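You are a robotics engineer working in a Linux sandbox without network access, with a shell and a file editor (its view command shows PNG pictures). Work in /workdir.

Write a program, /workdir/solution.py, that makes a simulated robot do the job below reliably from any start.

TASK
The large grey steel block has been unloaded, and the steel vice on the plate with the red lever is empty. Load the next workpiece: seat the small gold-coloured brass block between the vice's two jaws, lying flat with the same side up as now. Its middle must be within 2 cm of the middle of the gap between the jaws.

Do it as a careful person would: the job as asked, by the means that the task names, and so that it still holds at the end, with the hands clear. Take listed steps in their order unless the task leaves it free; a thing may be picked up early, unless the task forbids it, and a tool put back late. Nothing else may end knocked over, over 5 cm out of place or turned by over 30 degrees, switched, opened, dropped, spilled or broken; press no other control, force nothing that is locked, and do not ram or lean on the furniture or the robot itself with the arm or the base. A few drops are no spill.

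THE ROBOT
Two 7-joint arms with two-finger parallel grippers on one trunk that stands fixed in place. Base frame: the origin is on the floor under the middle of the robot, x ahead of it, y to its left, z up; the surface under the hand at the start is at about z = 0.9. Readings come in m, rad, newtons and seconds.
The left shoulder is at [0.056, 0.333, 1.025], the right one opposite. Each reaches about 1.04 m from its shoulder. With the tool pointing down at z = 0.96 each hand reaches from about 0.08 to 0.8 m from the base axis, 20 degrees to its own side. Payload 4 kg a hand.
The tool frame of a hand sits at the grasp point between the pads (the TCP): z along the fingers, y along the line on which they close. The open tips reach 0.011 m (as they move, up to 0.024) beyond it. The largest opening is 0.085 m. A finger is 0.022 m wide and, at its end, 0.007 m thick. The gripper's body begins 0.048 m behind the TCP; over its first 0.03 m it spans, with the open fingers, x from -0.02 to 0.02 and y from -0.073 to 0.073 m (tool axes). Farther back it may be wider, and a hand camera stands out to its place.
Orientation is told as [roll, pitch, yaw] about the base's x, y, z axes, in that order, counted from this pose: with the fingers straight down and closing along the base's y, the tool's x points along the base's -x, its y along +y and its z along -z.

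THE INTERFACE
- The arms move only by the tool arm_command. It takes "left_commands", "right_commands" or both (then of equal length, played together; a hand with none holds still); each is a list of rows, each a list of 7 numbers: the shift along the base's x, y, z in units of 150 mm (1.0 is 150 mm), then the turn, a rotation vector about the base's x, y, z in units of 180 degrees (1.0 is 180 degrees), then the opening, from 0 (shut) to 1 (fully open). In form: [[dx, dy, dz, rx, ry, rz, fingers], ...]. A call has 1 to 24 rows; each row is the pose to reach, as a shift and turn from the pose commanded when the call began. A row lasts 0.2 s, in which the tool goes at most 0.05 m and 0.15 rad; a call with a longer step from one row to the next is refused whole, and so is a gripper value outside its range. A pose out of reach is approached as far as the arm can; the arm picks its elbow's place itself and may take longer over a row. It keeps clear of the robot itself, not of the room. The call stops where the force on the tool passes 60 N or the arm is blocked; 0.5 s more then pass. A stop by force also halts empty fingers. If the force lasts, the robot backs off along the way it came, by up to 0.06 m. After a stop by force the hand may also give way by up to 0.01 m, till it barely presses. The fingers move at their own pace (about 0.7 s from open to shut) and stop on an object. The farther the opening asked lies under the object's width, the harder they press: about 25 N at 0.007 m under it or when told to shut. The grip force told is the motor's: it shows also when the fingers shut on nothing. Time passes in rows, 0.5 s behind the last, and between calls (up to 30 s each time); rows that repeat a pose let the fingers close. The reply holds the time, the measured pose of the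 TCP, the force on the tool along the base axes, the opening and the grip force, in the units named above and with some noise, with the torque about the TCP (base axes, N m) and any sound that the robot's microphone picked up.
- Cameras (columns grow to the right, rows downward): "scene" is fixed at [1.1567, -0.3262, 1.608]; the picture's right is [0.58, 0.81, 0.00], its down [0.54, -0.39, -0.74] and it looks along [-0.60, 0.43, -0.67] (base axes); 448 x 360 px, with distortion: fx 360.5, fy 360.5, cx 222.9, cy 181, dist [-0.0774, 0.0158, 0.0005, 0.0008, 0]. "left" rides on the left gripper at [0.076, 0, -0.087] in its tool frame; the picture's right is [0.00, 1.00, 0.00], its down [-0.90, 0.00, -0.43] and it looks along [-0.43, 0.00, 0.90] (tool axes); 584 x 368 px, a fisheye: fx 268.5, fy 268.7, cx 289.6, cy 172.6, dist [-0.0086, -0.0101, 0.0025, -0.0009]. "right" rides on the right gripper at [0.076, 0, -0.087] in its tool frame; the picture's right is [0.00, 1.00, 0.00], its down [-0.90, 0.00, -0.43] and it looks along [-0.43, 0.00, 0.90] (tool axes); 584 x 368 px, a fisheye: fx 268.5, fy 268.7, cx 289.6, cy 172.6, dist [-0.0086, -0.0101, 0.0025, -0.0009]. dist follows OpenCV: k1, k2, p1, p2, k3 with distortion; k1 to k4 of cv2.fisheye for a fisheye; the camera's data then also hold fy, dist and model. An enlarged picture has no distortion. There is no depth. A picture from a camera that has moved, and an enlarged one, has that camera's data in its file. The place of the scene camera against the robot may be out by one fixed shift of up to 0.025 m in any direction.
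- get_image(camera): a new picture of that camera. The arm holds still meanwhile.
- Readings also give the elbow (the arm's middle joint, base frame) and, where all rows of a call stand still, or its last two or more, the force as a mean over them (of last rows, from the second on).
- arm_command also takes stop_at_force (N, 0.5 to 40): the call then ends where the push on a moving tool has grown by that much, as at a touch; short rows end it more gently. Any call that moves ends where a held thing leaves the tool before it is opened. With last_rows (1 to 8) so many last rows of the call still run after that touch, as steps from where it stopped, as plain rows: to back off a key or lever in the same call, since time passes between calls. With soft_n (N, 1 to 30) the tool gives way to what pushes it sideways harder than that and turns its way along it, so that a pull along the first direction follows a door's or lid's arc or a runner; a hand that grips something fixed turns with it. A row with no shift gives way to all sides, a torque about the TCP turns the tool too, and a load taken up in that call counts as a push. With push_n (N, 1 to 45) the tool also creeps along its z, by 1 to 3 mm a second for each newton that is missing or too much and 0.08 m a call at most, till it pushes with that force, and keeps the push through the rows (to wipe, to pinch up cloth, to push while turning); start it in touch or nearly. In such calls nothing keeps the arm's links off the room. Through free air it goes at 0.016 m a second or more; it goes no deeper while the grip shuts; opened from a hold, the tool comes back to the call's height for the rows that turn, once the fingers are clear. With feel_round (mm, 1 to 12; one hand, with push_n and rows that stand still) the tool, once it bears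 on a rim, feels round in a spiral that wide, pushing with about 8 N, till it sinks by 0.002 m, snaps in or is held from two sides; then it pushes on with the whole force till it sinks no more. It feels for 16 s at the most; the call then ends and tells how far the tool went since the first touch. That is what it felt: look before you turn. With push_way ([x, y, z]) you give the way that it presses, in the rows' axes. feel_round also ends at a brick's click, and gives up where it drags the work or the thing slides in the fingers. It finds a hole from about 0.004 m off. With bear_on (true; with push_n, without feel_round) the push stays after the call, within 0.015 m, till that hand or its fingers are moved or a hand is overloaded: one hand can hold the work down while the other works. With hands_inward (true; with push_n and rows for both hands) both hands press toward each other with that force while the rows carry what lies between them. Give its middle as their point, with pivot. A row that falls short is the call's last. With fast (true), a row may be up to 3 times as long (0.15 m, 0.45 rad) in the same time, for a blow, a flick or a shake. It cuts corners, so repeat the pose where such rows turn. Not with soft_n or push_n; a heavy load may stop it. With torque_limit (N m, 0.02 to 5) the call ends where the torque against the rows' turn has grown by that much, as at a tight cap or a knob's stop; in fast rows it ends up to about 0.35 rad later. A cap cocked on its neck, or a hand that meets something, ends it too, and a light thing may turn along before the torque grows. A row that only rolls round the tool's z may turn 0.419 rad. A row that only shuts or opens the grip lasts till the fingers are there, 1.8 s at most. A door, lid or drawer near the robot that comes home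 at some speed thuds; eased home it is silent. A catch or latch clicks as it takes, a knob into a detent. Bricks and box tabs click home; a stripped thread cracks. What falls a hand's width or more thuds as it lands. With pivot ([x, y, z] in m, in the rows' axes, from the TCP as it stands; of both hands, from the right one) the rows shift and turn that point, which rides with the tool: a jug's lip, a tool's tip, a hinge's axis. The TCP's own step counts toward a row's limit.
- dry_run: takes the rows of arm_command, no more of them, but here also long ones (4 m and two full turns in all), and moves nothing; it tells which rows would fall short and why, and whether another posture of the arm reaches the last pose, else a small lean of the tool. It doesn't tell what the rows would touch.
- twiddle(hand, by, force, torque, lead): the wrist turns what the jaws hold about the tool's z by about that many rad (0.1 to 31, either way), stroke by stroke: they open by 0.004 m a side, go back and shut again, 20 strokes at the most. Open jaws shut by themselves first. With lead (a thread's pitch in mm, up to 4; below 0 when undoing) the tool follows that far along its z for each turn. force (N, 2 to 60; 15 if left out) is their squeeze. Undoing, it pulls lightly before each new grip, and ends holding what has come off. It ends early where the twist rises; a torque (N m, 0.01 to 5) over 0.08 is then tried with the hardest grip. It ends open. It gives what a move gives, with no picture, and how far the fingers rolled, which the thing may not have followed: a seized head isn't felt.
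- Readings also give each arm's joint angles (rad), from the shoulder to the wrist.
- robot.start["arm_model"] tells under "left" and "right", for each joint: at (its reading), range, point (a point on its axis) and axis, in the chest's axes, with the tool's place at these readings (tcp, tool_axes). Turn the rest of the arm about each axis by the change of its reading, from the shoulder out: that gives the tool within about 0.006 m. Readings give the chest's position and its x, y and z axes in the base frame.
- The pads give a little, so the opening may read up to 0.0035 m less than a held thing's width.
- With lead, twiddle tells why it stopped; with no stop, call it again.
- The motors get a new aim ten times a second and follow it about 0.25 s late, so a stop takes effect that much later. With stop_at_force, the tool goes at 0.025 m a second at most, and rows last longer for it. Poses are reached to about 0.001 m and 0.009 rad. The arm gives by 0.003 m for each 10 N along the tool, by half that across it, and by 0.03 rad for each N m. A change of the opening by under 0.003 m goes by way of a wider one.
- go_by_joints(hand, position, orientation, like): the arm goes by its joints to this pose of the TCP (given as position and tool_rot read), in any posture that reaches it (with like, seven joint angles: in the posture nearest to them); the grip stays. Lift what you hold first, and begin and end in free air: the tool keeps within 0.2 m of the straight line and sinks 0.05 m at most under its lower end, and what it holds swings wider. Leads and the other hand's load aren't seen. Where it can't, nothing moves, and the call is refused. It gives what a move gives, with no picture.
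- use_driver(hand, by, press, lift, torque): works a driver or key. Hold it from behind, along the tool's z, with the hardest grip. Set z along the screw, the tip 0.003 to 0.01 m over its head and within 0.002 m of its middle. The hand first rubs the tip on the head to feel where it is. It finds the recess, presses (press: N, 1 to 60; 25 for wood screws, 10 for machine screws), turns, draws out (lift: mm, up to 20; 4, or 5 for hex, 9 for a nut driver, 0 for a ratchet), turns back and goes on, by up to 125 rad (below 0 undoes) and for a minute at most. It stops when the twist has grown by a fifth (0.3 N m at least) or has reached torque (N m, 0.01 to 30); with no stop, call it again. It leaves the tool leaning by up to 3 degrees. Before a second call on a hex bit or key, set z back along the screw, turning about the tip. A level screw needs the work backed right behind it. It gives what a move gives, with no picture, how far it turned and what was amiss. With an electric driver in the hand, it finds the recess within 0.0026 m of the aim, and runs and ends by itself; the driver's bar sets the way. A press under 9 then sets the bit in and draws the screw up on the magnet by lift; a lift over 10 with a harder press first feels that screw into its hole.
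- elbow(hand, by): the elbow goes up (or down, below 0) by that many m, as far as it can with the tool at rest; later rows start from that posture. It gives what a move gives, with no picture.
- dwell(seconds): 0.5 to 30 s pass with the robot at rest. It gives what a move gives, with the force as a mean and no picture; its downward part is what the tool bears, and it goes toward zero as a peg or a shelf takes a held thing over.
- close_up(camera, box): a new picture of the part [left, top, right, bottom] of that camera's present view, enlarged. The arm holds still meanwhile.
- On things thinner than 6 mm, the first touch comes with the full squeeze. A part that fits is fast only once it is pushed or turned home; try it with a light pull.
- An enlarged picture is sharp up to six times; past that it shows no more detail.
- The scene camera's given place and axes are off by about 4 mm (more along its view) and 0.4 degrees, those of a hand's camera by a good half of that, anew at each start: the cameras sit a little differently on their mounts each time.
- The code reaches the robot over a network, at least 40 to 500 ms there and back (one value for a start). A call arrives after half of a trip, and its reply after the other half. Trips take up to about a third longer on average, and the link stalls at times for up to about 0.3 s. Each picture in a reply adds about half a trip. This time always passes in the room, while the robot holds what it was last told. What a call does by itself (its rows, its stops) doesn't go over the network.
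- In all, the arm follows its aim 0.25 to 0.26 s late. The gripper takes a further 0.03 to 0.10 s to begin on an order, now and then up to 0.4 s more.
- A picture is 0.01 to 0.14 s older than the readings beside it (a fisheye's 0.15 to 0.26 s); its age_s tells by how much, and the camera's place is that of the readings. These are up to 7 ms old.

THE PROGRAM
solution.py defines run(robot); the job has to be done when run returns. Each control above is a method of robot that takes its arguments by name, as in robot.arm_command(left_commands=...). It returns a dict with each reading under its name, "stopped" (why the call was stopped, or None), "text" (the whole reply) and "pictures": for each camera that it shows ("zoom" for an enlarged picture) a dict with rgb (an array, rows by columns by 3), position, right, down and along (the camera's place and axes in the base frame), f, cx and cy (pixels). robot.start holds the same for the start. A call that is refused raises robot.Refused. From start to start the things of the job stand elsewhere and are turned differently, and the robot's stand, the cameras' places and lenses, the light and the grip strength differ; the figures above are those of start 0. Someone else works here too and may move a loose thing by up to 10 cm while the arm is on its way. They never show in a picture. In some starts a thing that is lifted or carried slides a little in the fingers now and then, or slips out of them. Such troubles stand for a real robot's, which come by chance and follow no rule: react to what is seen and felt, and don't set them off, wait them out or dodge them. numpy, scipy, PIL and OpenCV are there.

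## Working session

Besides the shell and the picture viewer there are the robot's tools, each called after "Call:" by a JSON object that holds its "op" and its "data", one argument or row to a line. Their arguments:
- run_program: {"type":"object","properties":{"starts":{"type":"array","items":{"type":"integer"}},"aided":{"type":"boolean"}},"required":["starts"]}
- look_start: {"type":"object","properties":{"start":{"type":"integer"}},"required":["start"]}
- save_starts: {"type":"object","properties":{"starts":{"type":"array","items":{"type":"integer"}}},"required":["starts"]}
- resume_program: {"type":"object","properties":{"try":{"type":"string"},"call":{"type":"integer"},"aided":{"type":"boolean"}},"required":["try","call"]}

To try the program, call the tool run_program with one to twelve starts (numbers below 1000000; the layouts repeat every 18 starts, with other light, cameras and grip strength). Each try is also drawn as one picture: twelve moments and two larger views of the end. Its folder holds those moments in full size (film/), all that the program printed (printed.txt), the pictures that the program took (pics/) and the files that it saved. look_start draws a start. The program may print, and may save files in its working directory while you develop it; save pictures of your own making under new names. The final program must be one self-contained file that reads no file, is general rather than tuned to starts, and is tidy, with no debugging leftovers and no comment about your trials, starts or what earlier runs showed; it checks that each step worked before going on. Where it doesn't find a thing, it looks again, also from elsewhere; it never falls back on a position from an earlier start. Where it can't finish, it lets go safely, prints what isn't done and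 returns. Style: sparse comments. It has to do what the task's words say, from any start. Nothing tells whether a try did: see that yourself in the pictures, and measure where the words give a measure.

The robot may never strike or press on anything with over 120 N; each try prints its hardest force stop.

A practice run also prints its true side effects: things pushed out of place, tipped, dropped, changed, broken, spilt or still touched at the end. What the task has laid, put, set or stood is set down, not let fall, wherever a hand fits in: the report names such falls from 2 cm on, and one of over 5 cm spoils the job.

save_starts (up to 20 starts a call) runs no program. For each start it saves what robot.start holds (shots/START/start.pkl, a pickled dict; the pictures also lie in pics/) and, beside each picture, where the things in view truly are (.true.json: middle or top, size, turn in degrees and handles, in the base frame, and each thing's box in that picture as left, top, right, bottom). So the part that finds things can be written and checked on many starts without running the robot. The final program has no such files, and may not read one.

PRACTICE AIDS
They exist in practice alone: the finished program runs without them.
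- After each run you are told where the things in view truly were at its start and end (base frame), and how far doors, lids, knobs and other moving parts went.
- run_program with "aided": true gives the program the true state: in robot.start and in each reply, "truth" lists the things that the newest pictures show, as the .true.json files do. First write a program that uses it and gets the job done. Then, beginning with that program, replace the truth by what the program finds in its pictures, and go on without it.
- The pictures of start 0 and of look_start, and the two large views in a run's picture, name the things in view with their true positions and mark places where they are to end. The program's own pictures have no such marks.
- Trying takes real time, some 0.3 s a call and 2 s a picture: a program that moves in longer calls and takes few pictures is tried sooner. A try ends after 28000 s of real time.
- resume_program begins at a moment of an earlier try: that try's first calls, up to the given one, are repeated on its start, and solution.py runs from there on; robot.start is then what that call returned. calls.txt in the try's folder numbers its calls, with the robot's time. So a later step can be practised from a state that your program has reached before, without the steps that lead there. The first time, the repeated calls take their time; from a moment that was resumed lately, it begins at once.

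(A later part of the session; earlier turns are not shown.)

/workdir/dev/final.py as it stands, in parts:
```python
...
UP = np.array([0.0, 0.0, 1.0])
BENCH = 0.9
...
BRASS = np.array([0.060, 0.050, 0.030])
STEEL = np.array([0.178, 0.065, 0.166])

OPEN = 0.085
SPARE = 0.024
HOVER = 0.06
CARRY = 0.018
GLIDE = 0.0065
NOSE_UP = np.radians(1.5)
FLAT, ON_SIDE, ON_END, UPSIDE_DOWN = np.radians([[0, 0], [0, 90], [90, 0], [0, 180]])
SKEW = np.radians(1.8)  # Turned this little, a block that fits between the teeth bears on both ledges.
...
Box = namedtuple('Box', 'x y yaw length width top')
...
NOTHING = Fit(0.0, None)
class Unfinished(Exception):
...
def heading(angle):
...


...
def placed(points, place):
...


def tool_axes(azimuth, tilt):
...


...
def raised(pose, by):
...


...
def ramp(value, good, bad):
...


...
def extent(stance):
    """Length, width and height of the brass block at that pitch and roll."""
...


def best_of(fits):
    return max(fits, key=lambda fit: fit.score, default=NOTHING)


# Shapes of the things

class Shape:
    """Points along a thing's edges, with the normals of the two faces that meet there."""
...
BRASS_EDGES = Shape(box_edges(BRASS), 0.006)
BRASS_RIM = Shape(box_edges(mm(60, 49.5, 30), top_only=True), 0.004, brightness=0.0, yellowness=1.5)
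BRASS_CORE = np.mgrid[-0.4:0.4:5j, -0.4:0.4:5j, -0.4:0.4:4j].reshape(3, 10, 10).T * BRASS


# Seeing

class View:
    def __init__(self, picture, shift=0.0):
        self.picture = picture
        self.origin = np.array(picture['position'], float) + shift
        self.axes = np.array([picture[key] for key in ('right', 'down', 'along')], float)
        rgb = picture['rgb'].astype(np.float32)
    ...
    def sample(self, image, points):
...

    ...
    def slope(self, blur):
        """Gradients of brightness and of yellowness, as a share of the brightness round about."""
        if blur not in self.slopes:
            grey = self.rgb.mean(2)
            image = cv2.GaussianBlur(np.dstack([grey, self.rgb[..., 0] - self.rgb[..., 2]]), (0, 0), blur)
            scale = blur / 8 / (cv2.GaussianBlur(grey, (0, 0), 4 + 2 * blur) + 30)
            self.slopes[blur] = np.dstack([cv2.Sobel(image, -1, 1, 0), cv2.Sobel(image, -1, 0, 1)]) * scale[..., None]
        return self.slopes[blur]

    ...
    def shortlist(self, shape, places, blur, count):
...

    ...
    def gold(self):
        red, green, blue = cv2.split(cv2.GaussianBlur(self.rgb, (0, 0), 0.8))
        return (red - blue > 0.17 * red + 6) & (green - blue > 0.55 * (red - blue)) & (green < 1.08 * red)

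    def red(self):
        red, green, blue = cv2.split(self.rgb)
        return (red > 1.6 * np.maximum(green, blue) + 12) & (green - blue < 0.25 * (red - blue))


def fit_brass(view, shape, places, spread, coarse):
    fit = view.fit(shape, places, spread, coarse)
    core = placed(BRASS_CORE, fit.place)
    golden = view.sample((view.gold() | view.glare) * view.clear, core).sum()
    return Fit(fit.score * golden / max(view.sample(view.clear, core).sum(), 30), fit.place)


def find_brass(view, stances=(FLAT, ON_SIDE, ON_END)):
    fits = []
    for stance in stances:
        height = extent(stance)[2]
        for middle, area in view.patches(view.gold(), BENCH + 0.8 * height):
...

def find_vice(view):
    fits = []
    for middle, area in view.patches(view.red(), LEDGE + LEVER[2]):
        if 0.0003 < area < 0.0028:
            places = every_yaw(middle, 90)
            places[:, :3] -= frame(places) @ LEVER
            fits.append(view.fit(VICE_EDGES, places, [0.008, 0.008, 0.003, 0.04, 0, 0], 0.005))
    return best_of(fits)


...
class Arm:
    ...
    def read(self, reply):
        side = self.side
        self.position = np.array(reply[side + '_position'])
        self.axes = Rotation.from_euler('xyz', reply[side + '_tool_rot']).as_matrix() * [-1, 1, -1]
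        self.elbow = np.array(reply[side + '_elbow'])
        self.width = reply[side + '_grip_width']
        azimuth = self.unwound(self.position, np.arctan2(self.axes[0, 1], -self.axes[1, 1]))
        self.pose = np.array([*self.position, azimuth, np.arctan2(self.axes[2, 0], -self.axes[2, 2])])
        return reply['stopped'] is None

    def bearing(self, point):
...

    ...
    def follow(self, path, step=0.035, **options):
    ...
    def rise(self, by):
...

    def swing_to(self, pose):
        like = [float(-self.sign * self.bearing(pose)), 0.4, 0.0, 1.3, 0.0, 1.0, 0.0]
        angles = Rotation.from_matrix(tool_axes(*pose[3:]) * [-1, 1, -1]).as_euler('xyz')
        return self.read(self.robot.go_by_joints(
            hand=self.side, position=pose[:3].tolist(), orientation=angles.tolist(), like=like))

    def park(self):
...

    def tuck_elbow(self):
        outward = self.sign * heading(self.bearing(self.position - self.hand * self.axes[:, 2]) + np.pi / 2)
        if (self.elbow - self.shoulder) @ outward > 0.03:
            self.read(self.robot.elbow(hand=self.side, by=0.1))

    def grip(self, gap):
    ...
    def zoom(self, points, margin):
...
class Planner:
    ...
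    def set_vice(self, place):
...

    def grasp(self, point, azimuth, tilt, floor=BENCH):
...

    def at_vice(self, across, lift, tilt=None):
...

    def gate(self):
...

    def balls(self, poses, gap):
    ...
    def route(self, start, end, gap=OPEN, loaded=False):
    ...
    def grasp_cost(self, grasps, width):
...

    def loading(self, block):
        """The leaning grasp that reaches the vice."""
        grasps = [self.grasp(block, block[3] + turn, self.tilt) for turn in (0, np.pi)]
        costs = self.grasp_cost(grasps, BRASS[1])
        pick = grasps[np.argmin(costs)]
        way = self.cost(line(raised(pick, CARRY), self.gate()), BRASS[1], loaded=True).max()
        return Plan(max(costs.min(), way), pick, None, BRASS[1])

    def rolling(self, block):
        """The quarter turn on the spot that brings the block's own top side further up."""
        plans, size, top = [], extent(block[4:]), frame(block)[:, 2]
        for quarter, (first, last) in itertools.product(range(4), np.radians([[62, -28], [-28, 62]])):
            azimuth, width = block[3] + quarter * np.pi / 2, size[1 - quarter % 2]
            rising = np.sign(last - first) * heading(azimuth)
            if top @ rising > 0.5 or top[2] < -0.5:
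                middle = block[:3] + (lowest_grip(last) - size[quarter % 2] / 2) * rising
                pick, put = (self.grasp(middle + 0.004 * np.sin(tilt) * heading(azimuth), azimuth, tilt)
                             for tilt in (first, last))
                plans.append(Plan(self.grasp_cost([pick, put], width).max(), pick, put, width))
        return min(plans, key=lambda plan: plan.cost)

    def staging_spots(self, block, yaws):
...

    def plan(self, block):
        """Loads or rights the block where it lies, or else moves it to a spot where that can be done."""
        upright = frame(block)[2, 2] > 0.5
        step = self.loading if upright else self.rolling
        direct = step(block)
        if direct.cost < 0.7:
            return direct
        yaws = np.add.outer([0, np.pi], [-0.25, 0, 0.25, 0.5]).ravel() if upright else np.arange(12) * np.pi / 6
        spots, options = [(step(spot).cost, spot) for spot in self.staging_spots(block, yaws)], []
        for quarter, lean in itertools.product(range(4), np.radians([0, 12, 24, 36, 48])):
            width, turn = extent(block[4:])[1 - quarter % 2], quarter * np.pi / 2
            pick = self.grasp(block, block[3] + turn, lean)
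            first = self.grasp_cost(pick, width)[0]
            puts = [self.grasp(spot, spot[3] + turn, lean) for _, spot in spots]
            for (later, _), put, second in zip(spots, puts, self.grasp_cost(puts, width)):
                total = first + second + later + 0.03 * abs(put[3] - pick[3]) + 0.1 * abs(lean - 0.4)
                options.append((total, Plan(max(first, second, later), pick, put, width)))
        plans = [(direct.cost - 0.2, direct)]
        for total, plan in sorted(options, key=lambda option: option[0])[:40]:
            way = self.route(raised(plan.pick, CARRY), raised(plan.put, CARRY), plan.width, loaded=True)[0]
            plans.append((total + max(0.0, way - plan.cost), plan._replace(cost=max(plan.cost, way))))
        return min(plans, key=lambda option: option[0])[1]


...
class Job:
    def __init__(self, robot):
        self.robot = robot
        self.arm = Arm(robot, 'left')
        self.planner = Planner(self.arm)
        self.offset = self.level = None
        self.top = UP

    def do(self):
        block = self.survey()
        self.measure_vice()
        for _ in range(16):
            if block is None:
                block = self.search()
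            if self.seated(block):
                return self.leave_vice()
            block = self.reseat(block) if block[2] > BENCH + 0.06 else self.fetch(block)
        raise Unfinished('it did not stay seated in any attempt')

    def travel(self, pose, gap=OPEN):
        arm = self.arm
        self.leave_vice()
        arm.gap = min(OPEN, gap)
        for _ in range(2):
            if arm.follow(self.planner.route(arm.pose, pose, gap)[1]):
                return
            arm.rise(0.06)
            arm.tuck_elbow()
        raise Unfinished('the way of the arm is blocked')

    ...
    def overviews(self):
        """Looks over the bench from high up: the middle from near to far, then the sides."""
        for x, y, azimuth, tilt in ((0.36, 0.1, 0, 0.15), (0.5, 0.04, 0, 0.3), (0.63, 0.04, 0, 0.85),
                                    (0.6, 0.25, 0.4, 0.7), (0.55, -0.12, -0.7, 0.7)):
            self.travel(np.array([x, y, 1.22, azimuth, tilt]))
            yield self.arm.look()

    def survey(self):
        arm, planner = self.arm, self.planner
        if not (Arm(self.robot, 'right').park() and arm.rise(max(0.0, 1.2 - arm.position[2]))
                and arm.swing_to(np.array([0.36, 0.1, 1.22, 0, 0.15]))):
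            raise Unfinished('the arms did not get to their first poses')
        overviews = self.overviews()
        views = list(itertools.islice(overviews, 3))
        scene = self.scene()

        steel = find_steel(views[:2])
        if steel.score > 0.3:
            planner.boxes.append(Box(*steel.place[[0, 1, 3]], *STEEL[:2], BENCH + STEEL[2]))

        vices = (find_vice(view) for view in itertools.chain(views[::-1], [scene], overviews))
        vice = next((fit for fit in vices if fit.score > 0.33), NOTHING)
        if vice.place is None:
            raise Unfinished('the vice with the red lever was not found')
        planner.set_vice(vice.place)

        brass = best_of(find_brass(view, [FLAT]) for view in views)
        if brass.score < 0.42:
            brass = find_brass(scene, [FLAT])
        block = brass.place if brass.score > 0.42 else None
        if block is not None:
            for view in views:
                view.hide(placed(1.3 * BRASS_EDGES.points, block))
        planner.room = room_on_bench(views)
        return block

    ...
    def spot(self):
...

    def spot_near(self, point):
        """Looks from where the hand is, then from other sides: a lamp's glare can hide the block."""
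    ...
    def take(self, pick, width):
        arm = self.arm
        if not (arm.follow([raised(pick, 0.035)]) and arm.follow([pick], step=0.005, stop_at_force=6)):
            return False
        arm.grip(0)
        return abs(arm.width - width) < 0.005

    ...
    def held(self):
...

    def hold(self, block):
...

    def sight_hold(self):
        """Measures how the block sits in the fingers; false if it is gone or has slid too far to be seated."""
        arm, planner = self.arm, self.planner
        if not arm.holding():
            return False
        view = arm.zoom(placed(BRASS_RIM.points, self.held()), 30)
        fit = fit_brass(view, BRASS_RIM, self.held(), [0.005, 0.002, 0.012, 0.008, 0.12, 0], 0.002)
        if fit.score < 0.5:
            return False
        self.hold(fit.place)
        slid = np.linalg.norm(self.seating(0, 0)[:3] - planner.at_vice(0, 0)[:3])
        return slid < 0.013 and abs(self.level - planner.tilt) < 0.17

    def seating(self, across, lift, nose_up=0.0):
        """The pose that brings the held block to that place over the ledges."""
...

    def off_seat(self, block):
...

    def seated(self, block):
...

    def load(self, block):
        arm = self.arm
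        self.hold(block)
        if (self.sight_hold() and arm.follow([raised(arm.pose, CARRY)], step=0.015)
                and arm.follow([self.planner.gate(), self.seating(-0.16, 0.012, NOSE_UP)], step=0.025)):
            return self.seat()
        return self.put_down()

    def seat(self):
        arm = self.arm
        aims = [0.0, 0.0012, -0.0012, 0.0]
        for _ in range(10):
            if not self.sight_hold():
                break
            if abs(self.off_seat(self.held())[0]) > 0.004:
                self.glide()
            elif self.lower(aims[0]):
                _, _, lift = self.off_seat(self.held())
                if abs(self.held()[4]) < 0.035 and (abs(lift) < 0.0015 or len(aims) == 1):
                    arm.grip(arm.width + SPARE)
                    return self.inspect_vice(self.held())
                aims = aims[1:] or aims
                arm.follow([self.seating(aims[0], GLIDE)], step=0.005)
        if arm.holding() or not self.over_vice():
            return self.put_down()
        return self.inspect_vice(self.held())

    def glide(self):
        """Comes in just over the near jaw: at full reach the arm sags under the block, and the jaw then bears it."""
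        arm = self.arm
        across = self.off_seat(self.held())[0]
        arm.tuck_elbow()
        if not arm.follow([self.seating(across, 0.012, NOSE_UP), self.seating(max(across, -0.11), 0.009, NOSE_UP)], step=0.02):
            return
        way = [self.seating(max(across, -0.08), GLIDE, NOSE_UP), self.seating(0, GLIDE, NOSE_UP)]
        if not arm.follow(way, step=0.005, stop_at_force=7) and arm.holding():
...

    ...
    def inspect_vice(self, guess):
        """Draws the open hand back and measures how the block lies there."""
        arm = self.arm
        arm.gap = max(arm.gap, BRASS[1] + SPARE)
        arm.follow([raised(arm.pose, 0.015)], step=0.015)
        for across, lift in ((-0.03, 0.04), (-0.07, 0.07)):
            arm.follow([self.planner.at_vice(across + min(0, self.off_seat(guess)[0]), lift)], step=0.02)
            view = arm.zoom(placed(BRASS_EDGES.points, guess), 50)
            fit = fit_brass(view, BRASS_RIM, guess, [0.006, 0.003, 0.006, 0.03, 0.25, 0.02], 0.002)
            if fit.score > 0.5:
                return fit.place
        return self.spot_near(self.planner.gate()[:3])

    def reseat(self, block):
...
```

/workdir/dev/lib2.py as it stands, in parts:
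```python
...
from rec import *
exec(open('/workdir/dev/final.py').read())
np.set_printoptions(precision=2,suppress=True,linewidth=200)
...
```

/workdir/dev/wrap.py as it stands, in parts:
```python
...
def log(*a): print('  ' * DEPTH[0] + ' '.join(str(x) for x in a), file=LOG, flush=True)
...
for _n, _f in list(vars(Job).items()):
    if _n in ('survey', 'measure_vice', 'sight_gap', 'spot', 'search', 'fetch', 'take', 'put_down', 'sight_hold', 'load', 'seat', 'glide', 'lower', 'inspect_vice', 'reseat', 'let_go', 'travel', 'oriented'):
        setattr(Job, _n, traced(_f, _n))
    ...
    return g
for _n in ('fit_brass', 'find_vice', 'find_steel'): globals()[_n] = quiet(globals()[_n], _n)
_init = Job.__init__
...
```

```bash
cd /workdir/dev; sed -n '/> load/,$p' /workdir/runs/014_start44/log.txt | sed -E 's/q \[[^]]*\]//' | cut -c1-200 | head -80; cat exp1.py
```

```text
  > load [ 0.6392  0.081   0.9127 -0.0842  0.      0.    ]
    > sight_hold
      #32 PIC zoom [0.64, 0.082, 0.915] -5.0 0
      = fit_brass 0.76 [ 0.6394  0.0802  0.9145 -0.0872  0.0069  0.    ]
    < sight_hold True off [-288.4408   38.884  -112.4775] pitch 0.40 level 59.3
    #33 t=75.7 arm 6 [0.6355 0.0813 0.9407] [0.    1.028 3.065]  F [0.2, -0.3, -7.0] w 0.05 
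    #34 t=79.2 arm 14 [0.7457 0.0047 1.0466] [-0.012  1.058  2.824]  F [0.4, -0.2, -6.9] w 0.05 
    > seat
      > sight_hold
        #35 PIC zoom [0.749, 0.004, 1.039] -18.0 2
        = fit_brass 0.81 [ 0.7486  0.0018  1.0386 -0.3195 -0.0235  0.    ]
      < sight_hold True off [-159.5289    0.8439   11.5675] pitch -1.34 level 59.3
      > glide
        #36 t=82.0 arm 7 [ 0.7926 -0.0137  1.0447] [0.007 1.065 2.84 ]  F [0.6, 0.1, -7.2] w 0.05 
        #37 t=86.4 arm 15 [ 0.844  -0.031   1.0404] [0.005 1.061 2.847]  F [0.3, -1.2, -7.9] w 0.05 
        #38 t=90.1 arm 15 [ 0.8965 -0.0484  1.035 ] [-0.005  1.05   2.831]  F [0.7, -1.5, -5.4] w 0.05 
      < glide None off [ 0.2841  0.3778 -0.0547] pitch -0.88 level 59.3
      > sight_hold
        #39 PIC zoom [0.9, -0.05, 1.028] -18.0 1
        = fit_brass 0.76 [ 0.899  -0.0511  1.0268 -0.3145 -0.0005  0.    ]
      < sight_hold True off [-0.0503  0.4355 -0.2452] pitch -0.03 level 60.1
      > lower 0.0
        #40 t=94.0 arm 20 [ 0.8954 -0.0481  1.0352] [0.    1.058 2.836]  F [0.0, -0.4, -2.6] w 0.05 stopped in row 13 (left hand): the force on the tool changed by as much as was asked; the 
        > sight_hold
          #41 PIC zoom [0.899, -0.049, 1.028] -18.0 1
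          = fit_brass 0.76 [ 0.8982 -0.0507  1.0271 -0.3143 -0.0088  0.    ]
        < sight_hold True off [-0.8895  0.5334  0.0644] pitch -0.50 level 60.1
      < lower True off [-0.8895  0.5334  0.0644] pitch -0.50 level 60.1
      #42 t=96.9 arm 1 [ 0.8956 -0.0482  1.0344] [0.    1.058 2.836]  F [-0.5, -0.4, 0.6] w 0.0745 
      > inspect_vice [ 0.8984 -0.0508  1.0263 -0.3056 -0.0088  0.    ]
        #43 t=98.8 arm 6 [ 0.8969 -0.0487  1.0495] [0.    1.058 2.836]  F [0.4, 1.1, -0.2] w 0.0745 
        #44 t=100.9 arm 7 [ 0.866  -0.0405  1.0748] [-0.002  1.037  2.836]  F [-0.3, -0.1, -0.2] w 0.0745 
        #45 PIC zoom [0.899, -0.049, 1.027] -18.0 0
        = fit_brass 0.75 [ 0.8984 -0.0508  1.0262 -0.314  -0.0082  0.0095]
      < inspect_vice [ 0.8984 -0.0508  1.0262 -0.314  -0.0082  0.0095] off [-0.6821  0.4961 -0.8171] ang [-17.989   -0.4697   0.5464]
    < seat [ 0.8984 -0.0508  1.0262 -0.314  -0.0082  0.0095] 
  < load [ 0.8984 -0.0508  1.0262 -0.314  -0.0082  0.0095] 
< fetch [ 0.8984 -0.0508  1.0262 -0.314  -0.0082  0.0095] 
#46 t=104.0 arm 9 [0.7347 0.0061 1.0958] [0.    1.025 2.837]  F [0.2, -0.3, 0.1] w 0.0745 

_i2 = Job.__init__
def _n2(self, robot): _i2(self, robot); self.top = -UP
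Job.__init__ = _n2
_spot = Job.spot
def spot(self):
    b = _spot(self)
    if b is not None: self.arm.zoom(placed(BRASS_EDGES.points, b), 15)
    return b
Job.spot = spot
_sv = Job.survey
def sv(self):
    b = _sv(self); b[5] = np.pi; return b
Job.survey = sv
```

```bash
cd /workdir/dev; cp final.py final_v2.py; python - <<'EOF'
s=open('final.py').read()
def rep(a,b):
    global s
    assert s.count(a)==1,(s.count(a),a)
    s=s.replace(a,b)

rep("FLAT, ON_SIDE, ON_END, UPSIDE_DOWN = np.radians([[0, 0], [0, 90], [90, 0], [0, 180]])","FLAT, ON_SIDE, ON_END = np.radians([[0, 0], [0, 90], [90, 0]])")
rep("OPEN = 0.085\n","HOME = np.array([0.36, 0.1, 1.22, 0.0, 0.15])\nOPEN = 0.085\n")
rep('''def best_of(fits):
    return max(fits, key=lambda fit: fit.score, default=NOTHING)
''','''def best_of(fits):
    return max(fits, key=lambda fit: fit.score, default=NOTHING)


def first_place(fits, least_score):
    return next((fit.place for fit in fits if fit.score > least_score), None)
''')
rep('''BRASS_CORE = np.mgrid[-0.4:0.4:5j, -0.4:0.4:5j, -0.4:0.4:4j].reshape(3, 10, 10).T * BRASS
''','''BRASS_CORE = np.mgrid[-0.4:0.4:5j, -0.4:0.4:5j, -0.4:0.4:4j].reshape(3, 10, 10).T * BRASS
BRASS_TOP = np.mgrid[-0.46:0.46:110j, -0.45:0.45:90j, 0.5:0.5:1j][..., 0].T * BRASS
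''')
rep('''# Seeing

class View:''','''# Seeing

def blurred(image, sigma):
    return cv2.GaussianBlur(image, (0, 0), sigma)


class View:''')
rep("image = cv2.GaussianBlur(np.dstack([grey, self.rgb[..., 0] - self.rgb[..., 2]]), (0, 0), blur)","image = blurred(np.dstack([grey, self.rgb[..., 0] - self.rgb[..., 2]]), blur)")
rep("(cv2.GaussianBlur(grey, (0, 0), 4 + 2 * blur) + 30)","(blurred(grey, 4 + 2 * blur) + 30)")
rep("cv2.split(cv2.GaussianBlur(self.rgb, (0, 0), 0.8))","cv2.split(blurred(self.rgb, 0.8))")
rep('''(green - blue < 0.25 * (red - blue))

''','''(green - blue < 0.25 * (red - blue))

    def marks(self, block):
        """The fine scratches and stains on the block's upper face, with the shading taken out."""
        grey = np.log(self.sample(blurred(self.picture['rgb'].mean(2), 1.0), placed(BRASS_TOP, block)) + 10)
        detail = blurred(grey, 1.0) - blurred(grey, 2.5)
        return detail / (blurred(detail ** 2, 2.5) + 0.002 ** 2)


def likeness(marks, others):
    return max(cv2.matchTemplate(marks, np.rot90(others, turns)[3:-3, 3:-3].copy(), cv2.TM_CCOEFF_NORMED).max()
               for turns in (0, 2))

''')
rep('''def find_vice(view):''','''def find_brass_on(view, vice):
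    """Finds a block that lies askew on a jaw or in the gap."""
    across, height, pitch = np.mgrid[-0.07:0.02:0.003, 0:0.025:0.003, -0.8:0.81:0.1].reshape(3, -1)
    zero = np.zeros_like(pitch)
    places = np.column_stack([placed(np.column_stack([across, zero, height]), vice), zero + vice[3] + SKEW, pitch, zero])
    return best_of(fit_brass(view, BRASS_EDGES, part, [0.003, 0.004, 0.003, 0.06, 0.08, 0.03], 0.002)
                   for part in np.split(view.shortlist(BRASS_EDGES, places, 6.0, 24), 4))


def find_vice(view):''')

rep('''        self.width = reply[side + '_grip_width']
''','''        self.joints = reply[side + '_joint angles']
        self.force = np.array(reply[side + '_contact_force'])
        self.width = reply[side + '_grip_width']
''')
rep('''    def swing_to(self, pose):
        like = [float(-self.sign * self.bearing(pose)), 0.4, 0.0, 1.3, 0.0, 1.0, 0.0]
        angles = Rotation.from_matrix(tool_axes(*pose[3:]) * [-1, 1, -1]).as_euler('xyz')
        return self.read(self.robot.go_by_joints(
            hand=self.side, position=pose[:3].tolist(), orientation=angles.tolist(), like=like))
''','''    def go_home(self):
        """Goes up, and then by the joints into the posture with the elbow high and the wrist untwisted."""
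        self.rise(max(0.0, HOME[2] - self.position[2]))
        like = [float(-self.sign * self.bearing(HOME)), 0.4, 0.0, 1.3, 0.0, 1.0, 0.0]
        angles = Rotation.from_matrix(tool_axes(*HOME[3:]) * [-1, 1, -1]).as_euler('xyz')
        return self.position[2] > HOME[2] - 0.06 and self.read(self.robot.go_by_joints(
            hand=self.side, position=HOME[:3].tolist(), orientation=angles.tolist(), like=like))

    def twisted(self):
        return abs(self.joints[4]) > 1.4 and abs(self.joints[6]) > 1.8
''')
rep('''    def tuck_elbow(self):
        outward = self.sign * heading(self.bearing(self.position - self.hand * self.axes[:, 2]) + np.pi / 2)
        if (self.elbow - self.shoulder) @ outward > 0.03:
            self.read(self.robot.elbow(hand=self.side, by=0.1))
''','''    def lift_elbow(self, outward=0.9):
        """Lifts an elbow that has swung too far, either way, round the line from shoulder to wrist."""
        reach = self.position - self.hand * self.axes[:, 2] - self.shoulder
        side = np.cross(UP, reach)
        swivel = np.arctan2(*np.array([self.sign * side, np.cross(reach, side) / np.linalg.norm(reach)])
                            @ (self.elbow - self.shoulder))
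        if not -0.9 < swivel < outward:
            self.read(self.robot.elbow(hand=self.side, by=0.1))
''')
rep('''        grasps = [self.grasp(block, block[3] + turn, self.tilt) for turn in (0, np.pi)]
        costs = self.grasp_cost(grasps, BRASS[1])
''','''        grasps = np.array([self.grasp(block, block[3] + turn, self.tilt) for turn in (0, np.pi)])
        costs = self.grasp_cost(grasps, BRASS[1]) + np.minimum(1.5, ramp(self.balls(grasps, OPEN)[4], 0.6, 1.1))
''')
rep('''                pick, put = (self.grasp(middle + 0.004 * np.sin(tilt) * heading(azimuth), azimuth, tilt)
                             for tilt in (first, last))
''','''                pick, put = (self.grasp(middle + 0.004 * np.sin(tilt) * heading(azimuth), azimuth, tilt, floor)
                             for tilt, floor in ((first, grip_floor(block)), (last, BENCH)))
''')
rep('''def best_of(fits):''','''def grip_floor(block):
    """A tall block is gripped higher up, so that it hangs steady."""
    return BENCH + max(0.0, extent(block[4:])[2] / 2 - 0.02)


def best_of(fits):''')
rep("pick = self.grasp(block, block[3] + turn, lean)","pick = self.grasp(block, block[3] + turn, lean, floor)")
rep("puts = [self.grasp(spot, spot[3] + turn, lean) for _, spot in spots]","puts = [self.grasp(spot, spot[3] + turn, lean, floor) for _, spot in spots]")
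rep('''        spots, options = [(step(spot).cost, spot) for spot in self.staging_spots(block, yaws)], []
''','''        spots = [(step(spot).cost, spot) for spot in self.staging_spots(block, yaws)]
        floor, options = grip_floor(block), []
''')
rep('''        self.offset = self.level = None
        self.top = UP
''','''        self.offset = self.level = None
        self.top = UP
        self.marks = self.top_marks = None
        self.least_likeness = SAME_FACE
''')
rep("SKEW = ","SAME_FACE = 0.24\nSKEW = ")
rep("for _ in range(16):","for _ in range(24):")
rep('''        for _ in range(2):
            if arm.follow(self.planner.route(arm.pose, pose, gap)[1]):
                return
            arm.rise(0.06)
            arm.tuck_elbow()
''','''        for blocked in (False, True):
            if blocked or arm.twisted():
                arm.go_home()
            if arm.follow(self.planner.route(arm.pose, pose, gap)[1]):
                return arm.lift_elbow()
''')
rep('''        for x, y, azimuth, tilt in ((0.36, 0.1, 0, 0.15), (0.5, 0.04, 0, 0.3), (0.63, 0.04, 0, 0.85),
                                    (0.6, 0.25, 0.4, 0.7), (0.55, -0.12, -0.7, 0.7)):
            self.travel(np.array([x, y, 1.22, azimuth, tilt]))
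''','''        for x, y, azimuth, tilt in (HOME[[0, 1, 3, 4]], (0.5, 0.04, 0, 0.3), (0.63, 0.04, 0, 0.85),
                                    (0.6, 0.25, 0.4, 0.7), (0.55, -0.12, -0.7, 0.7)):
            self.travel(np.array([x, y, HOME[2], azimuth, tilt]))
''')
a=s.index("        if not (Arm(self.robot, 'right').park()"); b=s.index("        if block is not None:\n            for view in views:")
s=s[:a]+'''        if not (Arm(self.robot, 'right').park() and arm.go_home()):
            raise Unfinished('the arms did not get to their first poses')
        overviews = self.overviews()
        views = list(itertools.islice(overviews, 3))
        scene = self.scene()
        more_for_steel, more_for_vice = itertools.tee(overviews)

        steel = first_place(map(find_steel, itertools.chain(views, more_for_steel)), 0.47)
        if steel is not None:
            planner.boxes.append(Box(*steel[[0, 1, 3]], *STEEL[:2], BENCH + STEEL[2]))

        vice = first_place(map(find_vice, itertools.chain(views[::-1], [scene], more_for_vice)), 0.33)
        if vice is None:
            raise Unfinished('the vice with the red lever was not found')
        planner.set_vice(vice)

        block = first_place((best_of(find_brass(view, [FLAT]) for view in group) for group in (views, [scene])), 0.42)
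'''+s[b:]
rep("return abs(arm.width - width) < 0.005","return -0.005 < arm.width - width < 0.008")
rep('''        self.hold(fit.place)
        slid =''','''        self.hold(fit.place)
        self.marks = view.marks(fit.place)
        slid =''')
rep('''    def load(self, block):
        arm = self.arm
        self.hold(block)
        if (self.sight_hold() and arm.follow([raised(arm.pose, CARRY)], step=0.015)
''','''    def same_side_up(self):
        """A block that fell may have rolled over: the marks on its upper face tell."""
        if self.top_marks is None:
            self.top_marks = self.marks
        score = likeness(self.top_marks, self.marks)
        same = score > self.least_likeness
        # The other face need only look more like the first one than this face does.
        self.least_likeness = SAME_FACE if same else score
        self.top = UP if same else -UP
        return same

    def load(self, block):
        arm = self.arm
        self.hold(block)
        if (self.sight_hold() and self.same_side_up() and arm.follow([raised(arm.pose, CARRY)], step=0.015)
''')
rep("aims = [0.0, 0.0012, -0.0012, 0.0]","aims = [0.0005, 0.0015, -0.0005, 0.0025, -0.0015, 0.0005]")
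rep("for _ in range(10):\n            if not self.sight_hold():","for _ in range(12):\n            if not self.sight_hold():")
rep("arm.follow([self.seating(aims[0], GLIDE)], step=0.005)","arm.follow([self.seating(aims[0], GLIDE, NOSE_UP)], step=0.005)")
rep("        arm.tuck_elbow()\n        if not arm.follow([self.seating(across, 0.012","        arm.lift_elbow(outward=0.15)\n        if not arm.follow([self.seating(across, 0.012")
rep('''            across = self.off_seat(self.held())[0]
            if abs(across - aim) < 0.0004 and abs(goal - arm.pose)[2] < 0.0015 and abs(goal - arm.pose)[3:].max() < 0.008:
                break
''','''            across, error = self.off_seat(self.held())[0], np.abs(goal - arm.pose)
            centred = abs(across - aim) < 0.0004 and error[2] < 0.0015 and error[3:].max() < 0.008
            if centred or np.hypot(*arm.force[:2]) > 6:
                break
''')
rep('''        arm.follow([raised(arm.pose, 0.015)], step=0.015)
        for across, lift in ((-0.03, 0.04), (-0.07, 0.07)):
            arm.follow([self.planner.at_vice(across + min(0, self.off_seat(guess)[0]), lift)], step=0.02)
            view = arm.zoom(placed(BRASS_EDGES.points, guess), 50)
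            fit = fit_brass(view, BRASS_RIM, guess, [0.006, 0.003, 0.006, 0.03, 0.25, 0.02], 0.002)
            if fit.score > 0.5:
                return fit.place
        return self.spot_near(self.planner.gate()[:3])
''','''        arm.follow([raised(arm.pose, 0.02)], step=0.015)
        fits = []
        for across, lift in ((-0.03, 0.04), (-0.07, 0.07)):
            arm.follow([planner.at_vice(across + min(0, self.off_seat(guess)[0]), lift)], step=0.02)
            view = arm.zoom(placed(BRASS_EDGES.points, guess), 50)
            fit = fit_brass(view, BRASS_RIM, guess, [0.006, 0.003, 0.006, 0.03, 0.25, 0.02], 0.002)
            if fit.score > 0.55 and self.seated(fit.place):
                return fit.place
            fits += [fit, find_brass_on(view, planner.vice)]
        best = best_of(fits)
        return best.place if best.score > 0.5 else self.spot_near(planner.gate()[:3])
''')
rep('''measures how the block lies there."""
        arm = self.arm
''','''measures how the block lies there."""
        arm, planner = self.arm, self.planner
''')
open('final.py','w').write(s)
w=open('wrap.py').read()
w=w.replace("'travel', 'oriented')","'travel', 'oriented', 'same_side_up')")
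w=w.replace("for _n in ('fit_brass', 'find_vice', 'find_steel')","_lk = likeness\ndef likeness(a, b):\n    r = _lk(a, b); log('= likeness', r)\n    if r < 0.99: print('LIKENESS %.2f' % r)\n    return r\nfor _n in ('fit_brass', 'find_vice', 'find_steel', 'find_brass_on')")
open('wrap.py','w').write(w)
EOF
python -m pyflakes final.py 2>&1 | head; cat final.py wrap.py > ../solution.py; python -c "exec(open('final.py').read()); print(BRASS_TOP.shape)"; cat plantest.py | head -60
```

```text
python3.13: No module named pyflakes
(90, 110, 3)
import pickle, json, time, sys
exec(open('/workdir/dev/motion.py').read())
log=print
class Rb: pass
np.set_printoptions(precision=3,suppress=True,linewidth=200)
for s in range(18):
    rb=Rb(); rb.start=pickle.load(open(f'/workdir/shots/{s}/start.pkl','rb'))
    th={}
    for c in ['scene','left','right']:
        for t in json.load(open(f'/workdir/shots/{s}/pics/000_{c}.true.json'))['things']: th[t['name']]=t
    arm=Arm(rb,'left'); P=Planner(arm)
    st=th['large grey steel block']; P.boxes.append(Box(*st['centre'][:2],np.radians(st['yaw']),.178,.065,1.066))
    seat=np.array(th['vice jaws']['top']); az=np.radians(-19); P.vice=vice_boxes(seat,az)
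    b=th['brass blank']; block=np.array([*b['centre'][:2],np.radians(b['yaw'])])
    t0=time.time()
    tilt=P.loading_tilt(seat,az)
    gate=raised(P.grasp(*(seat-0.165*heading(az))[:2],az,tilt),CARRY)
    c,g=P.loading_grasp(block,tilt,gate)
    r=P.transfer(block,seat,az,tilt,gate)
    d=lambda p: np.r_[p[:2],np.degrees(p[3:]).round()]
    print(s,'tilt',np.degrees(tilt).round(),'gate %.2f'%P.cost(gate,.05,True)[0],'direct %.2f'%c,'transfer %.2f later %.2f'%(r[0],r[4]),d(r[1]),d(r[2]),r[3],'%.1fs'%(time.time()-t0))
```

Call:
{"op": "run_program", "data": {
  "starts": [39,41,42,43,37,44],
  "aided": true
}}

```text
start 39: the program ran to its end; ended at 124 s after 51 calls; force stops 0; side effects: none; picture: runs/016_start39/film.png
truly, at the start (base frame, m): brass blank middle [0.479, -0.065, 0.915], turned -160.0 degrees; vice jaws top [0.9, 0.0, 1.012], turned -109.0 degrees; large grey steel block middle [0.33, 0.3, 0.983], turned -90.0 degrees; red T-handle vice wrench middle [0.508, -0.251, 0.912], turned -85.0 degrees; blue shop rag middle [0.572, 0.368, 0.901]; swarf tin middle [0.499, -0.37, 0.925], turned -90.0 degrees; swarf curl middle [0.506, -0.37, 0.909], turned -87.0 degrees; swarf curl middle [0.519, -0.373, 0.909], turned -81.0 degrees
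truly, at the end (base frame, m): brass blank middle [0.901, 0.0, 1.027], turned 163.0 degrees; vice jaws top [0.9, 0.0, 1.012], turned -109.0 degrees; front vice jaw middle [0.86, 0.014, 0.996], slid to 0.0004 (shut -0.012, open 0.022); brass vice spindle middle [0.897, 0.001, 0.969], turned to -65.0 degrees (shut -3960.0, open 2160.0); steel centring vice middle [0.9, 0.0, 0.945], turned -109.0 degrees; back vice jaw middle [0.94, -0.014, 0.996], slid to 0.0004 (shut -0.012, open 0.022); red plate lock lever middle [0.831, -0.126, 0.923], turned to 0.0 degrees (shut 0.0, open 60.0); paint brush middle [0.489, -0.56, 0.908], turned -82.0 degrees; blue shop rag middle [0.572, 0.368, 0.901]; swarf tin middle [0.499, -0.37, 0.925], turned -90.0 degrees; swarf curl middle [0.492, -0.373, 0.909], turned -93.0 degrees; swarf curl middle [0.506, -0.37, 0.909], turned -87.0 degrees; swarf curl middle [0.519, -0.373, 0.909], turned -81.0 degrees; red T-handle vice wrench middle [0.508, -0.251, 0.912], turned -85.0 degrees
truly, parts that move: front vice jaw slides from -12 (shut) to 22 (open) mm: 0.4 at the start, 0.4 to 0.4 on the way, 0.4 at the end; brass vice spindle turns from -3960 (shut) to 2160 (open) degrees: -65 at the start, -65 to -65 on the way, -65 at the end; back vice jaw slides from -12 (shut) to 22 (open) mm: 0.4 at the start, 0.4 to 0.4 on the way, 0.4 at the end; red plate lock lever turns from 0 (shut) to 60 (open) degrees: 0 at the start, 0 to 0 on the way, 0 at the end
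INSPECT [ 1.    0.79 -0.2 ] [-16.6   0.2   1.1]
The brass block is seated between the jaws.

start 41: the program ran to its end; ended at 122 s after 56 calls; force stops 0; side effects: none; picture: runs/016_start41/film.png
truly, at the start (base frame, m): brass blank middle [0.276, 0.019, 0.915], turned 167.0 degrees; vice jaws top [0.9, 0.0, 1.012], turned -109.0 degrees; large grey steel block middle [0.33, 0.3, 0.983], turned -90.0 degrees; red T-handle vice wrench middle [0.549, -0.183, 0.912], turned -85.0 degrees; swarf tin middle [0.54, -0.302, 0.925], turned -90.0 degrees; blue shop rag middle [0.572, 0.368, 0.901]
truly, at the end (base frame, m): brass blank middle [0.901, -0.001, 1.027], turned 162.0 degrees; vice jaws top [0.9, 0.0, 1.012], turned -109.0 degrees; front vice jaw middle [0.86, 0.014, 0.996], slid to 0.0004 (shut -0.012, open 0.022); brass vice spindle middle [0.897, 0.001, 0.969], turned to -65.0 degrees (shut -3960.0, open 2160.0); steel centring vice middle [0.9, 0.0, 0.945], turned -109.0 degrees; back vice jaw middle [0.94, -0.014, 0.996], slid to 0.0004 (shut -0.012, open 0.022); red plate lock lever middle [0.831, -0.126, 0.923], turned to 0.0 degrees (shut 0.0, open 60.0); red T-handle vice wrench middle [0.549, -0.183, 0.912], turned -85.0 degrees; blue shop rag middle [0.572, 0.368, 0.901]; paint brush middle [0.53, -0.492, 0.908], turned -82.0 degrees; swarf curl middle [0.56, -0.305, 0.909], turned -81.0 degrees; swarf tin middle [0.54, -0.302, 0.925], turned -90.0 degrees; swarf curl middle [0.547, -0.302, 0.909], turned -87.0 degrees
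truly, parts that move: front vice jaw slides from -12 (shut) to 22 (open) mm: 0.4 at the start, 0.4 to 0.4 on the way, 0.4 at the end; brass vice spindle turns from -3960 (shut) to 2160 (open) degrees: -65 at the start, -65 to -65 on the way, -65 at the end; back vice jaw slides from -12 (shut) to 22 (open) mm: 0.4 at the start, 0.4 to 0.4 on the way, 0.4 at the end; red plate lock lever turns from 0 (shut) to 60 (open) degrees: 0 at the start, 0 to 0 on the way, 0 at the end
INSPECT [ 0.92 -0.34  0.48] [-17.4   0.7   0.1]
The brass block is seated between the jaws.

start 42: the program ran to its end; ended at 158 s after 69 calls; force stops 0; side effects: none; picture: runs/016_start42/film.png
truly, at the start (base frame, m): brass blank middle [0.475, 0.081, 0.915], turned -99.0 degrees; vice jaws top [0.9, 0.0, 1.012], turned -109.0 degrees; large grey steel block middle [0.33, 0.3, 0.983], turned -90.0 degrees; red T-handle vice wrench middle [0.472, -0.251, 0.912], turned -85.0 degrees; blue shop rag middle [0.572, 0.368, 0.901]; swarf tin middle [0.463, -0.37, 0.925], turned -90.0 degrees; swarf curl middle [0.443, -0.37, 0.909], turned -99.0 degrees; swarf curl middle [0.456, -0.373, 0.909], turned -93.0 degrees; swarf curl middle [0.47, -0.37, 0.909], turned -87.0 degrees; swarf curl middle [0.483, -0.373, 0.909], turned -81.0 degrees
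truly, at the end (base frame, m): brass blank middle [0.902, 0.0, 1.027], turned 163.0 degrees; vice jaws top [0.9, 0.0, 1.012], turned -109.0 degrees; front vice jaw middle [0.86, 0.014, 0.996], slid to 0.0004 (shut -0.012, open 0.022); brass vice spindle middle [0.897, 0.001, 0.969], turned to -65.0 degrees (shut -3960.0, open 2160.0); steel centring vice middle [0.9, 0.0, 0.945], turned -109.0 degrees; back vice jaw middle [0.94, -0.014, 0.996], slid to 0.0004 (shut -0.012, open 0.022); red plate lock lever middle [0.831, -0.126, 0.923], turned to 0.0 degrees (shut 0.0, open 60.0); paint brush middle [0.453, -0.56, 0.908], turned -82.0 degrees; blue shop rag middle [0.572, 0.368, 0.901]; swarf curl middle [0.443, -0.37, 0.909], turned -99.0 degrees; swarf tin middle [0.463, -0.37, 0.925], turned -90.0 degrees; swarf curl middle [0.456, -0.373, 0.909], turned -93.0 degrees; swarf curl middle [0.47, -0.37, 0.909], turned -87.0 degrees; swarf curl middle [0.483, -0.373, 0.909], turned -81.0 degrees
truly, parts that move: front vice jaw slides from -12 (shut) to 22 (open) mm: 0.4 at the start, 0.4 to 0.4 on the way, 0.4 at the end; brass vice spindle turns from -3960 (shut) to 2160 (open) degrees: -65 at the start, -65 to -65 on the way, -65 at the end; back vice jaw slides from -12 (shut) to 22 (open) mm: 0.4 at the start, 0.4 to 0.4 on the way, 0.4 at the end; red plate lock lever turns from 0 (shut) to 60 (open) degrees: 0 at the start, 0 to 0 on the way, 0 at the end
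LIKENESS 0.53
INSPECT [1.15 0.45 0.7 ] [-17.    1.2   0.4]
The brass block is seated between the jaws.

start 43: the program ran to its end; ended at 462 s after 225 calls; force stops 0; side effects: blank tipped; picture: runs/016_start43/film.png
truly, at the start (base frame, m): brass blank middle [0.483, 0.178, 0.915], turned -23.0 degrees; vice jaws top [0.9, 0.0, 1.012], turned -109.0 degrees; large grey steel block middle [0.33, 0.3, 0.983], turned -90.0 degrees; red T-handle vice wrench middle [0.549, -0.191, 0.912], turned -85.0 degrees; swarf tin middle [0.54, -0.31, 0.925], turned -90.0 degrees; swarf curl middle [0.52, -0.31, 0.909], turned -99.0 degrees; swarf curl middle [0.533, -0.313, 0.909], turned -93.0 degrees; swarf curl middle [0.547, -0.31, 0.909], turned -87.0 degrees; swarf curl middle [0.56, -0.313, 0.909], turned -81.0 degrees; blue shop rag middle [0.572, 0.368, 0.901]; red plate lock lever middle [0.831, -0.126, 0.923], turned to 0.0 degrees (shut 0.0, open 60.0)
truly, at the end (base frame, m): brass blank middle [0.559, 0.075, 0.93], turned -64.0 degrees; vice jaws top [0.9, 0.0, 1.012], turned -109.0 degrees; red T-handle vice wrench middle [0.549, -0.191, 0.912], turned -85.0 degrees; front vice jaw middle [0.86, 0.014, 0.996], slid to 0.0004 (shut -0.012, open 0.022); blue shop rag middle [0.572, 0.368, 0.901]; large grey steel block middle [0.33, 0.3, 0.983], turned -90.0 degrees; brass vice spindle middle [0.897, 0.001, 0.969], turned to -65.0 degrees (shut -3960.0, open 2160.0); red plate lock lever middle [0.831, -0.126, 0.923], turned to 0.0 degrees (shut 0.0, open 60.0); steel centring vice middle [0.9, 0.0, 0.945], turned -109.0 degrees; back vice jaw middle [0.94, -0.014, 0.996], slid to 0.0004 (shut -0.012, open 0.022); swarf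 tin middle [0.54, -0.31, 0.925], turned -90.0 degrees; swarf curl middle [0.547, -0.31, 0.909], turned -87.0 degrees; swarf curl middle [0.52, -0.31, 0.909], turned -99.0 degrees; swarf curl middle [0.56, -0.313, 0.909], turned -81.0 degrees; swarf curl middle [0.533, -0.313, 0.909], turned -93.0 degrees; paint brush middle [0.53, -0.5, 0.908], turned -82.0 degrees
truly, parts that move: red plate lock lever turns from 0 (shut) to 60 (open) degrees: 0 at the start, 0 to 0 on the way, 0 at the end; front vice jaw slides from -12 (shut) to 22 (open) mm: 0.4 at the start, 0.4 to 0.4 on the way, 0.4 at the end; brass vice spindle turns from -3960 (shut) to 2160 (open) degrees: -65 at the start, -65 to -65 on the way, -65 at the end; back vice jaw slides from -12 (shut) to 22 (open) mm: 0.4 at the start, 0.4 to 0.4 on the way, 0.4 at the end
TEXT 110 heard: thud
STOP 110 ['load'] stopped in row 15 (left hand): the held thing left the tool; the commanded pose is now the
LIKENESS 0.24
LIKENESS 0.09
Not done: the brass block is not seated in the vice (it did not stay seated in any attempt).

start 37: the program ran to its end; ended at 114 s after 47 calls; force stops 0; side effects: none; picture: runs/016_start37/film.png
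truly, at the start (base frame, m): brass blank middle [0.574, 0.086, 0.915], turned 48.0 degrees; vice jaws top [0.95, 0.0, 1.012], turned -109.0 degrees; large grey steel block middle [0.38, 0.3, 0.983], turned -90.0 degrees; swarf tin middle [0.59, -0.187, 0.925], turned -90.0 degrees; swarf curl middle [0.583, -0.19, 0.909], turned -93.0 degrees; red T-handle vice wrench middle [0.599, -0.068, 0.912], turned -85.0 degrees; swarf curl middle [0.597, -0.187, 0.909], turned -87.0 degrees; swarf curl middle [0.61, -0.19, 0.909], turned -81.0 degrees; paint brush middle [0.58, -0.377, 0.908], turned -82.0 degrees; blue shop rag middle [0.622, 0.368, 0.901]; aluminium blank middle [0.76, -0.307, 0.92], turned -86.0 degrees
truly, at the end (base frame, m): brass blank middle [0.95, -0.001, 1.027], turned -18.0 degrees; vice jaws top [0.95, 0.0, 1.012], turned -109.0 degrees; front vice jaw middle [0.91, 0.014, 0.996], slid to 0.0004 (shut -0.012, open 0.022); brass vice spindle middle [0.947, 0.001, 0.969], turned to -65.0 degrees (shut -3960.0, open 2160.0); steel centring vice middle [0.95, 0.0, 0.945], turned -109.0 degrees; back vice jaw middle [0.99, -0.014, 0.996], slid to 0.0004 (shut -0.012, open 0.022); red plate lock lever middle [0.881, -0.126, 0.923], turned to 0.0 degrees (shut 0.0, open 60.0); red T-handle vice wrench middle [0.599, -0.068, 0.912], turned -85.0 degrees; swarf curl middle [0.61, -0.19, 0.909], turned -81.0 degrees; swarf tin middle [0.59, -0.187, 0.925], turned -90.0 degrees; swarf curl middle [0.597, -0.187, 0.909], turned -87.0 degrees; aluminium blank middle [0.76, -0.307, 0.92], turned -86.0 degrees; blue shop rag middle [0.622, 0.368, 0.901]
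truly, parts that move: front vice jaw slides from -12 (shut) to 22 (open) mm: 0.4 at the start, 0.4 to 0.4 on the way, 0.4 at the end; brass vice spindle turns from -3960 (shut) to 2160 (open) degrees: -65 at the start, -65 to -65 on the way, -65 at the end; red plate lock lever turns from 0 (shut) to 60 (open) degrees: 0 at the start, 0 to 0 on the way, 0 at the end; back vice jaw slides from -12 (shut) to 22 (open) mm: 0.4 at the start, 0.4 to 0.4 on the way, 0.4 at the end
INSPECT [ 0.42 -0.55  0.27] [-17.5   0.1   0.1]
The brass block is seated between the jaws.

start 44: the program ran to its end; ended at 110 s after 47 calls; force stops 0; side effects: none; picture: runs/016_start44/film.png
truly, at the start (base frame, m): brass blank middle [0.436, -0.041, 0.915], turned 2.0 degrees; vice jaws top [0.9, -0.05, 1.012], turned -109.0 degrees; large grey steel block middle [0.33, 0.25, 0.983], turned -90.0 degrees; red T-handle vice wrench middle [0.598, -0.301, 0.912], turned -85.0 degrees; blue shop rag middle [0.572, 0.318, 0.901]; swarf tin middle [0.589, -0.42, 0.925], turned -90.0 degrees; swarf curl middle [0.609, -0.423, 0.909], turned -81.0 degrees
truly, at the end (base frame, m): brass blank middle [0.9, -0.049, 1.027], turned -18.0 degrees; vice jaws top [0.9, -0.05, 1.012], turned -109.0 degrees; front vice jaw middle [0.86, -0.036, 0.996], slid to 0.0004 (shut -0.012, open 0.022); brass vice spindle middle [0.897, -0.049, 0.969], turned to -65.0 degrees (shut -3960.0, open 2160.0); steel centring vice middle [0.9, -0.05, 0.945], turned -109.0 degrees; back vice jaw middle [0.94, -0.064, 0.996], slid to 0.0004 (shut -0.012, open 0.022); red plate lock lever middle [0.831, -0.176, 0.923], turned to 0.0 degrees (shut 0.0, open 60.0); red T-handle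 vice wrench middle [0.598, -0.301, 0.912], turned -85.0 degrees; blue shop rag middle [0.572, 0.318, 0.901]
truly, parts that move: front vice jaw slides from -12 (shut) to 22 (open) mm: 0.4 at the start, 0.4 to 0.4 on the way, 0.4 at the end; brass vice spindle turns from -3960 (shut) to 2160 (open) degrees: -65 at the start, -65 to -65 on the way, -65 at the end; back vice jaw slides from -12 (shut) to 22 (open) mm: 0.4 at the start, 0.4 to 0.4 on the way, 0.4 at the end; red plate lock lever turns from 0 (shut) to 60 (open) degrees: 0 at the start, 0 to 0 on the way, 0 at the end
INSPECT [-0.42  0.64  0.51] [-17.5   0.4   0.7]
The brass block is seated between the jaws.
```

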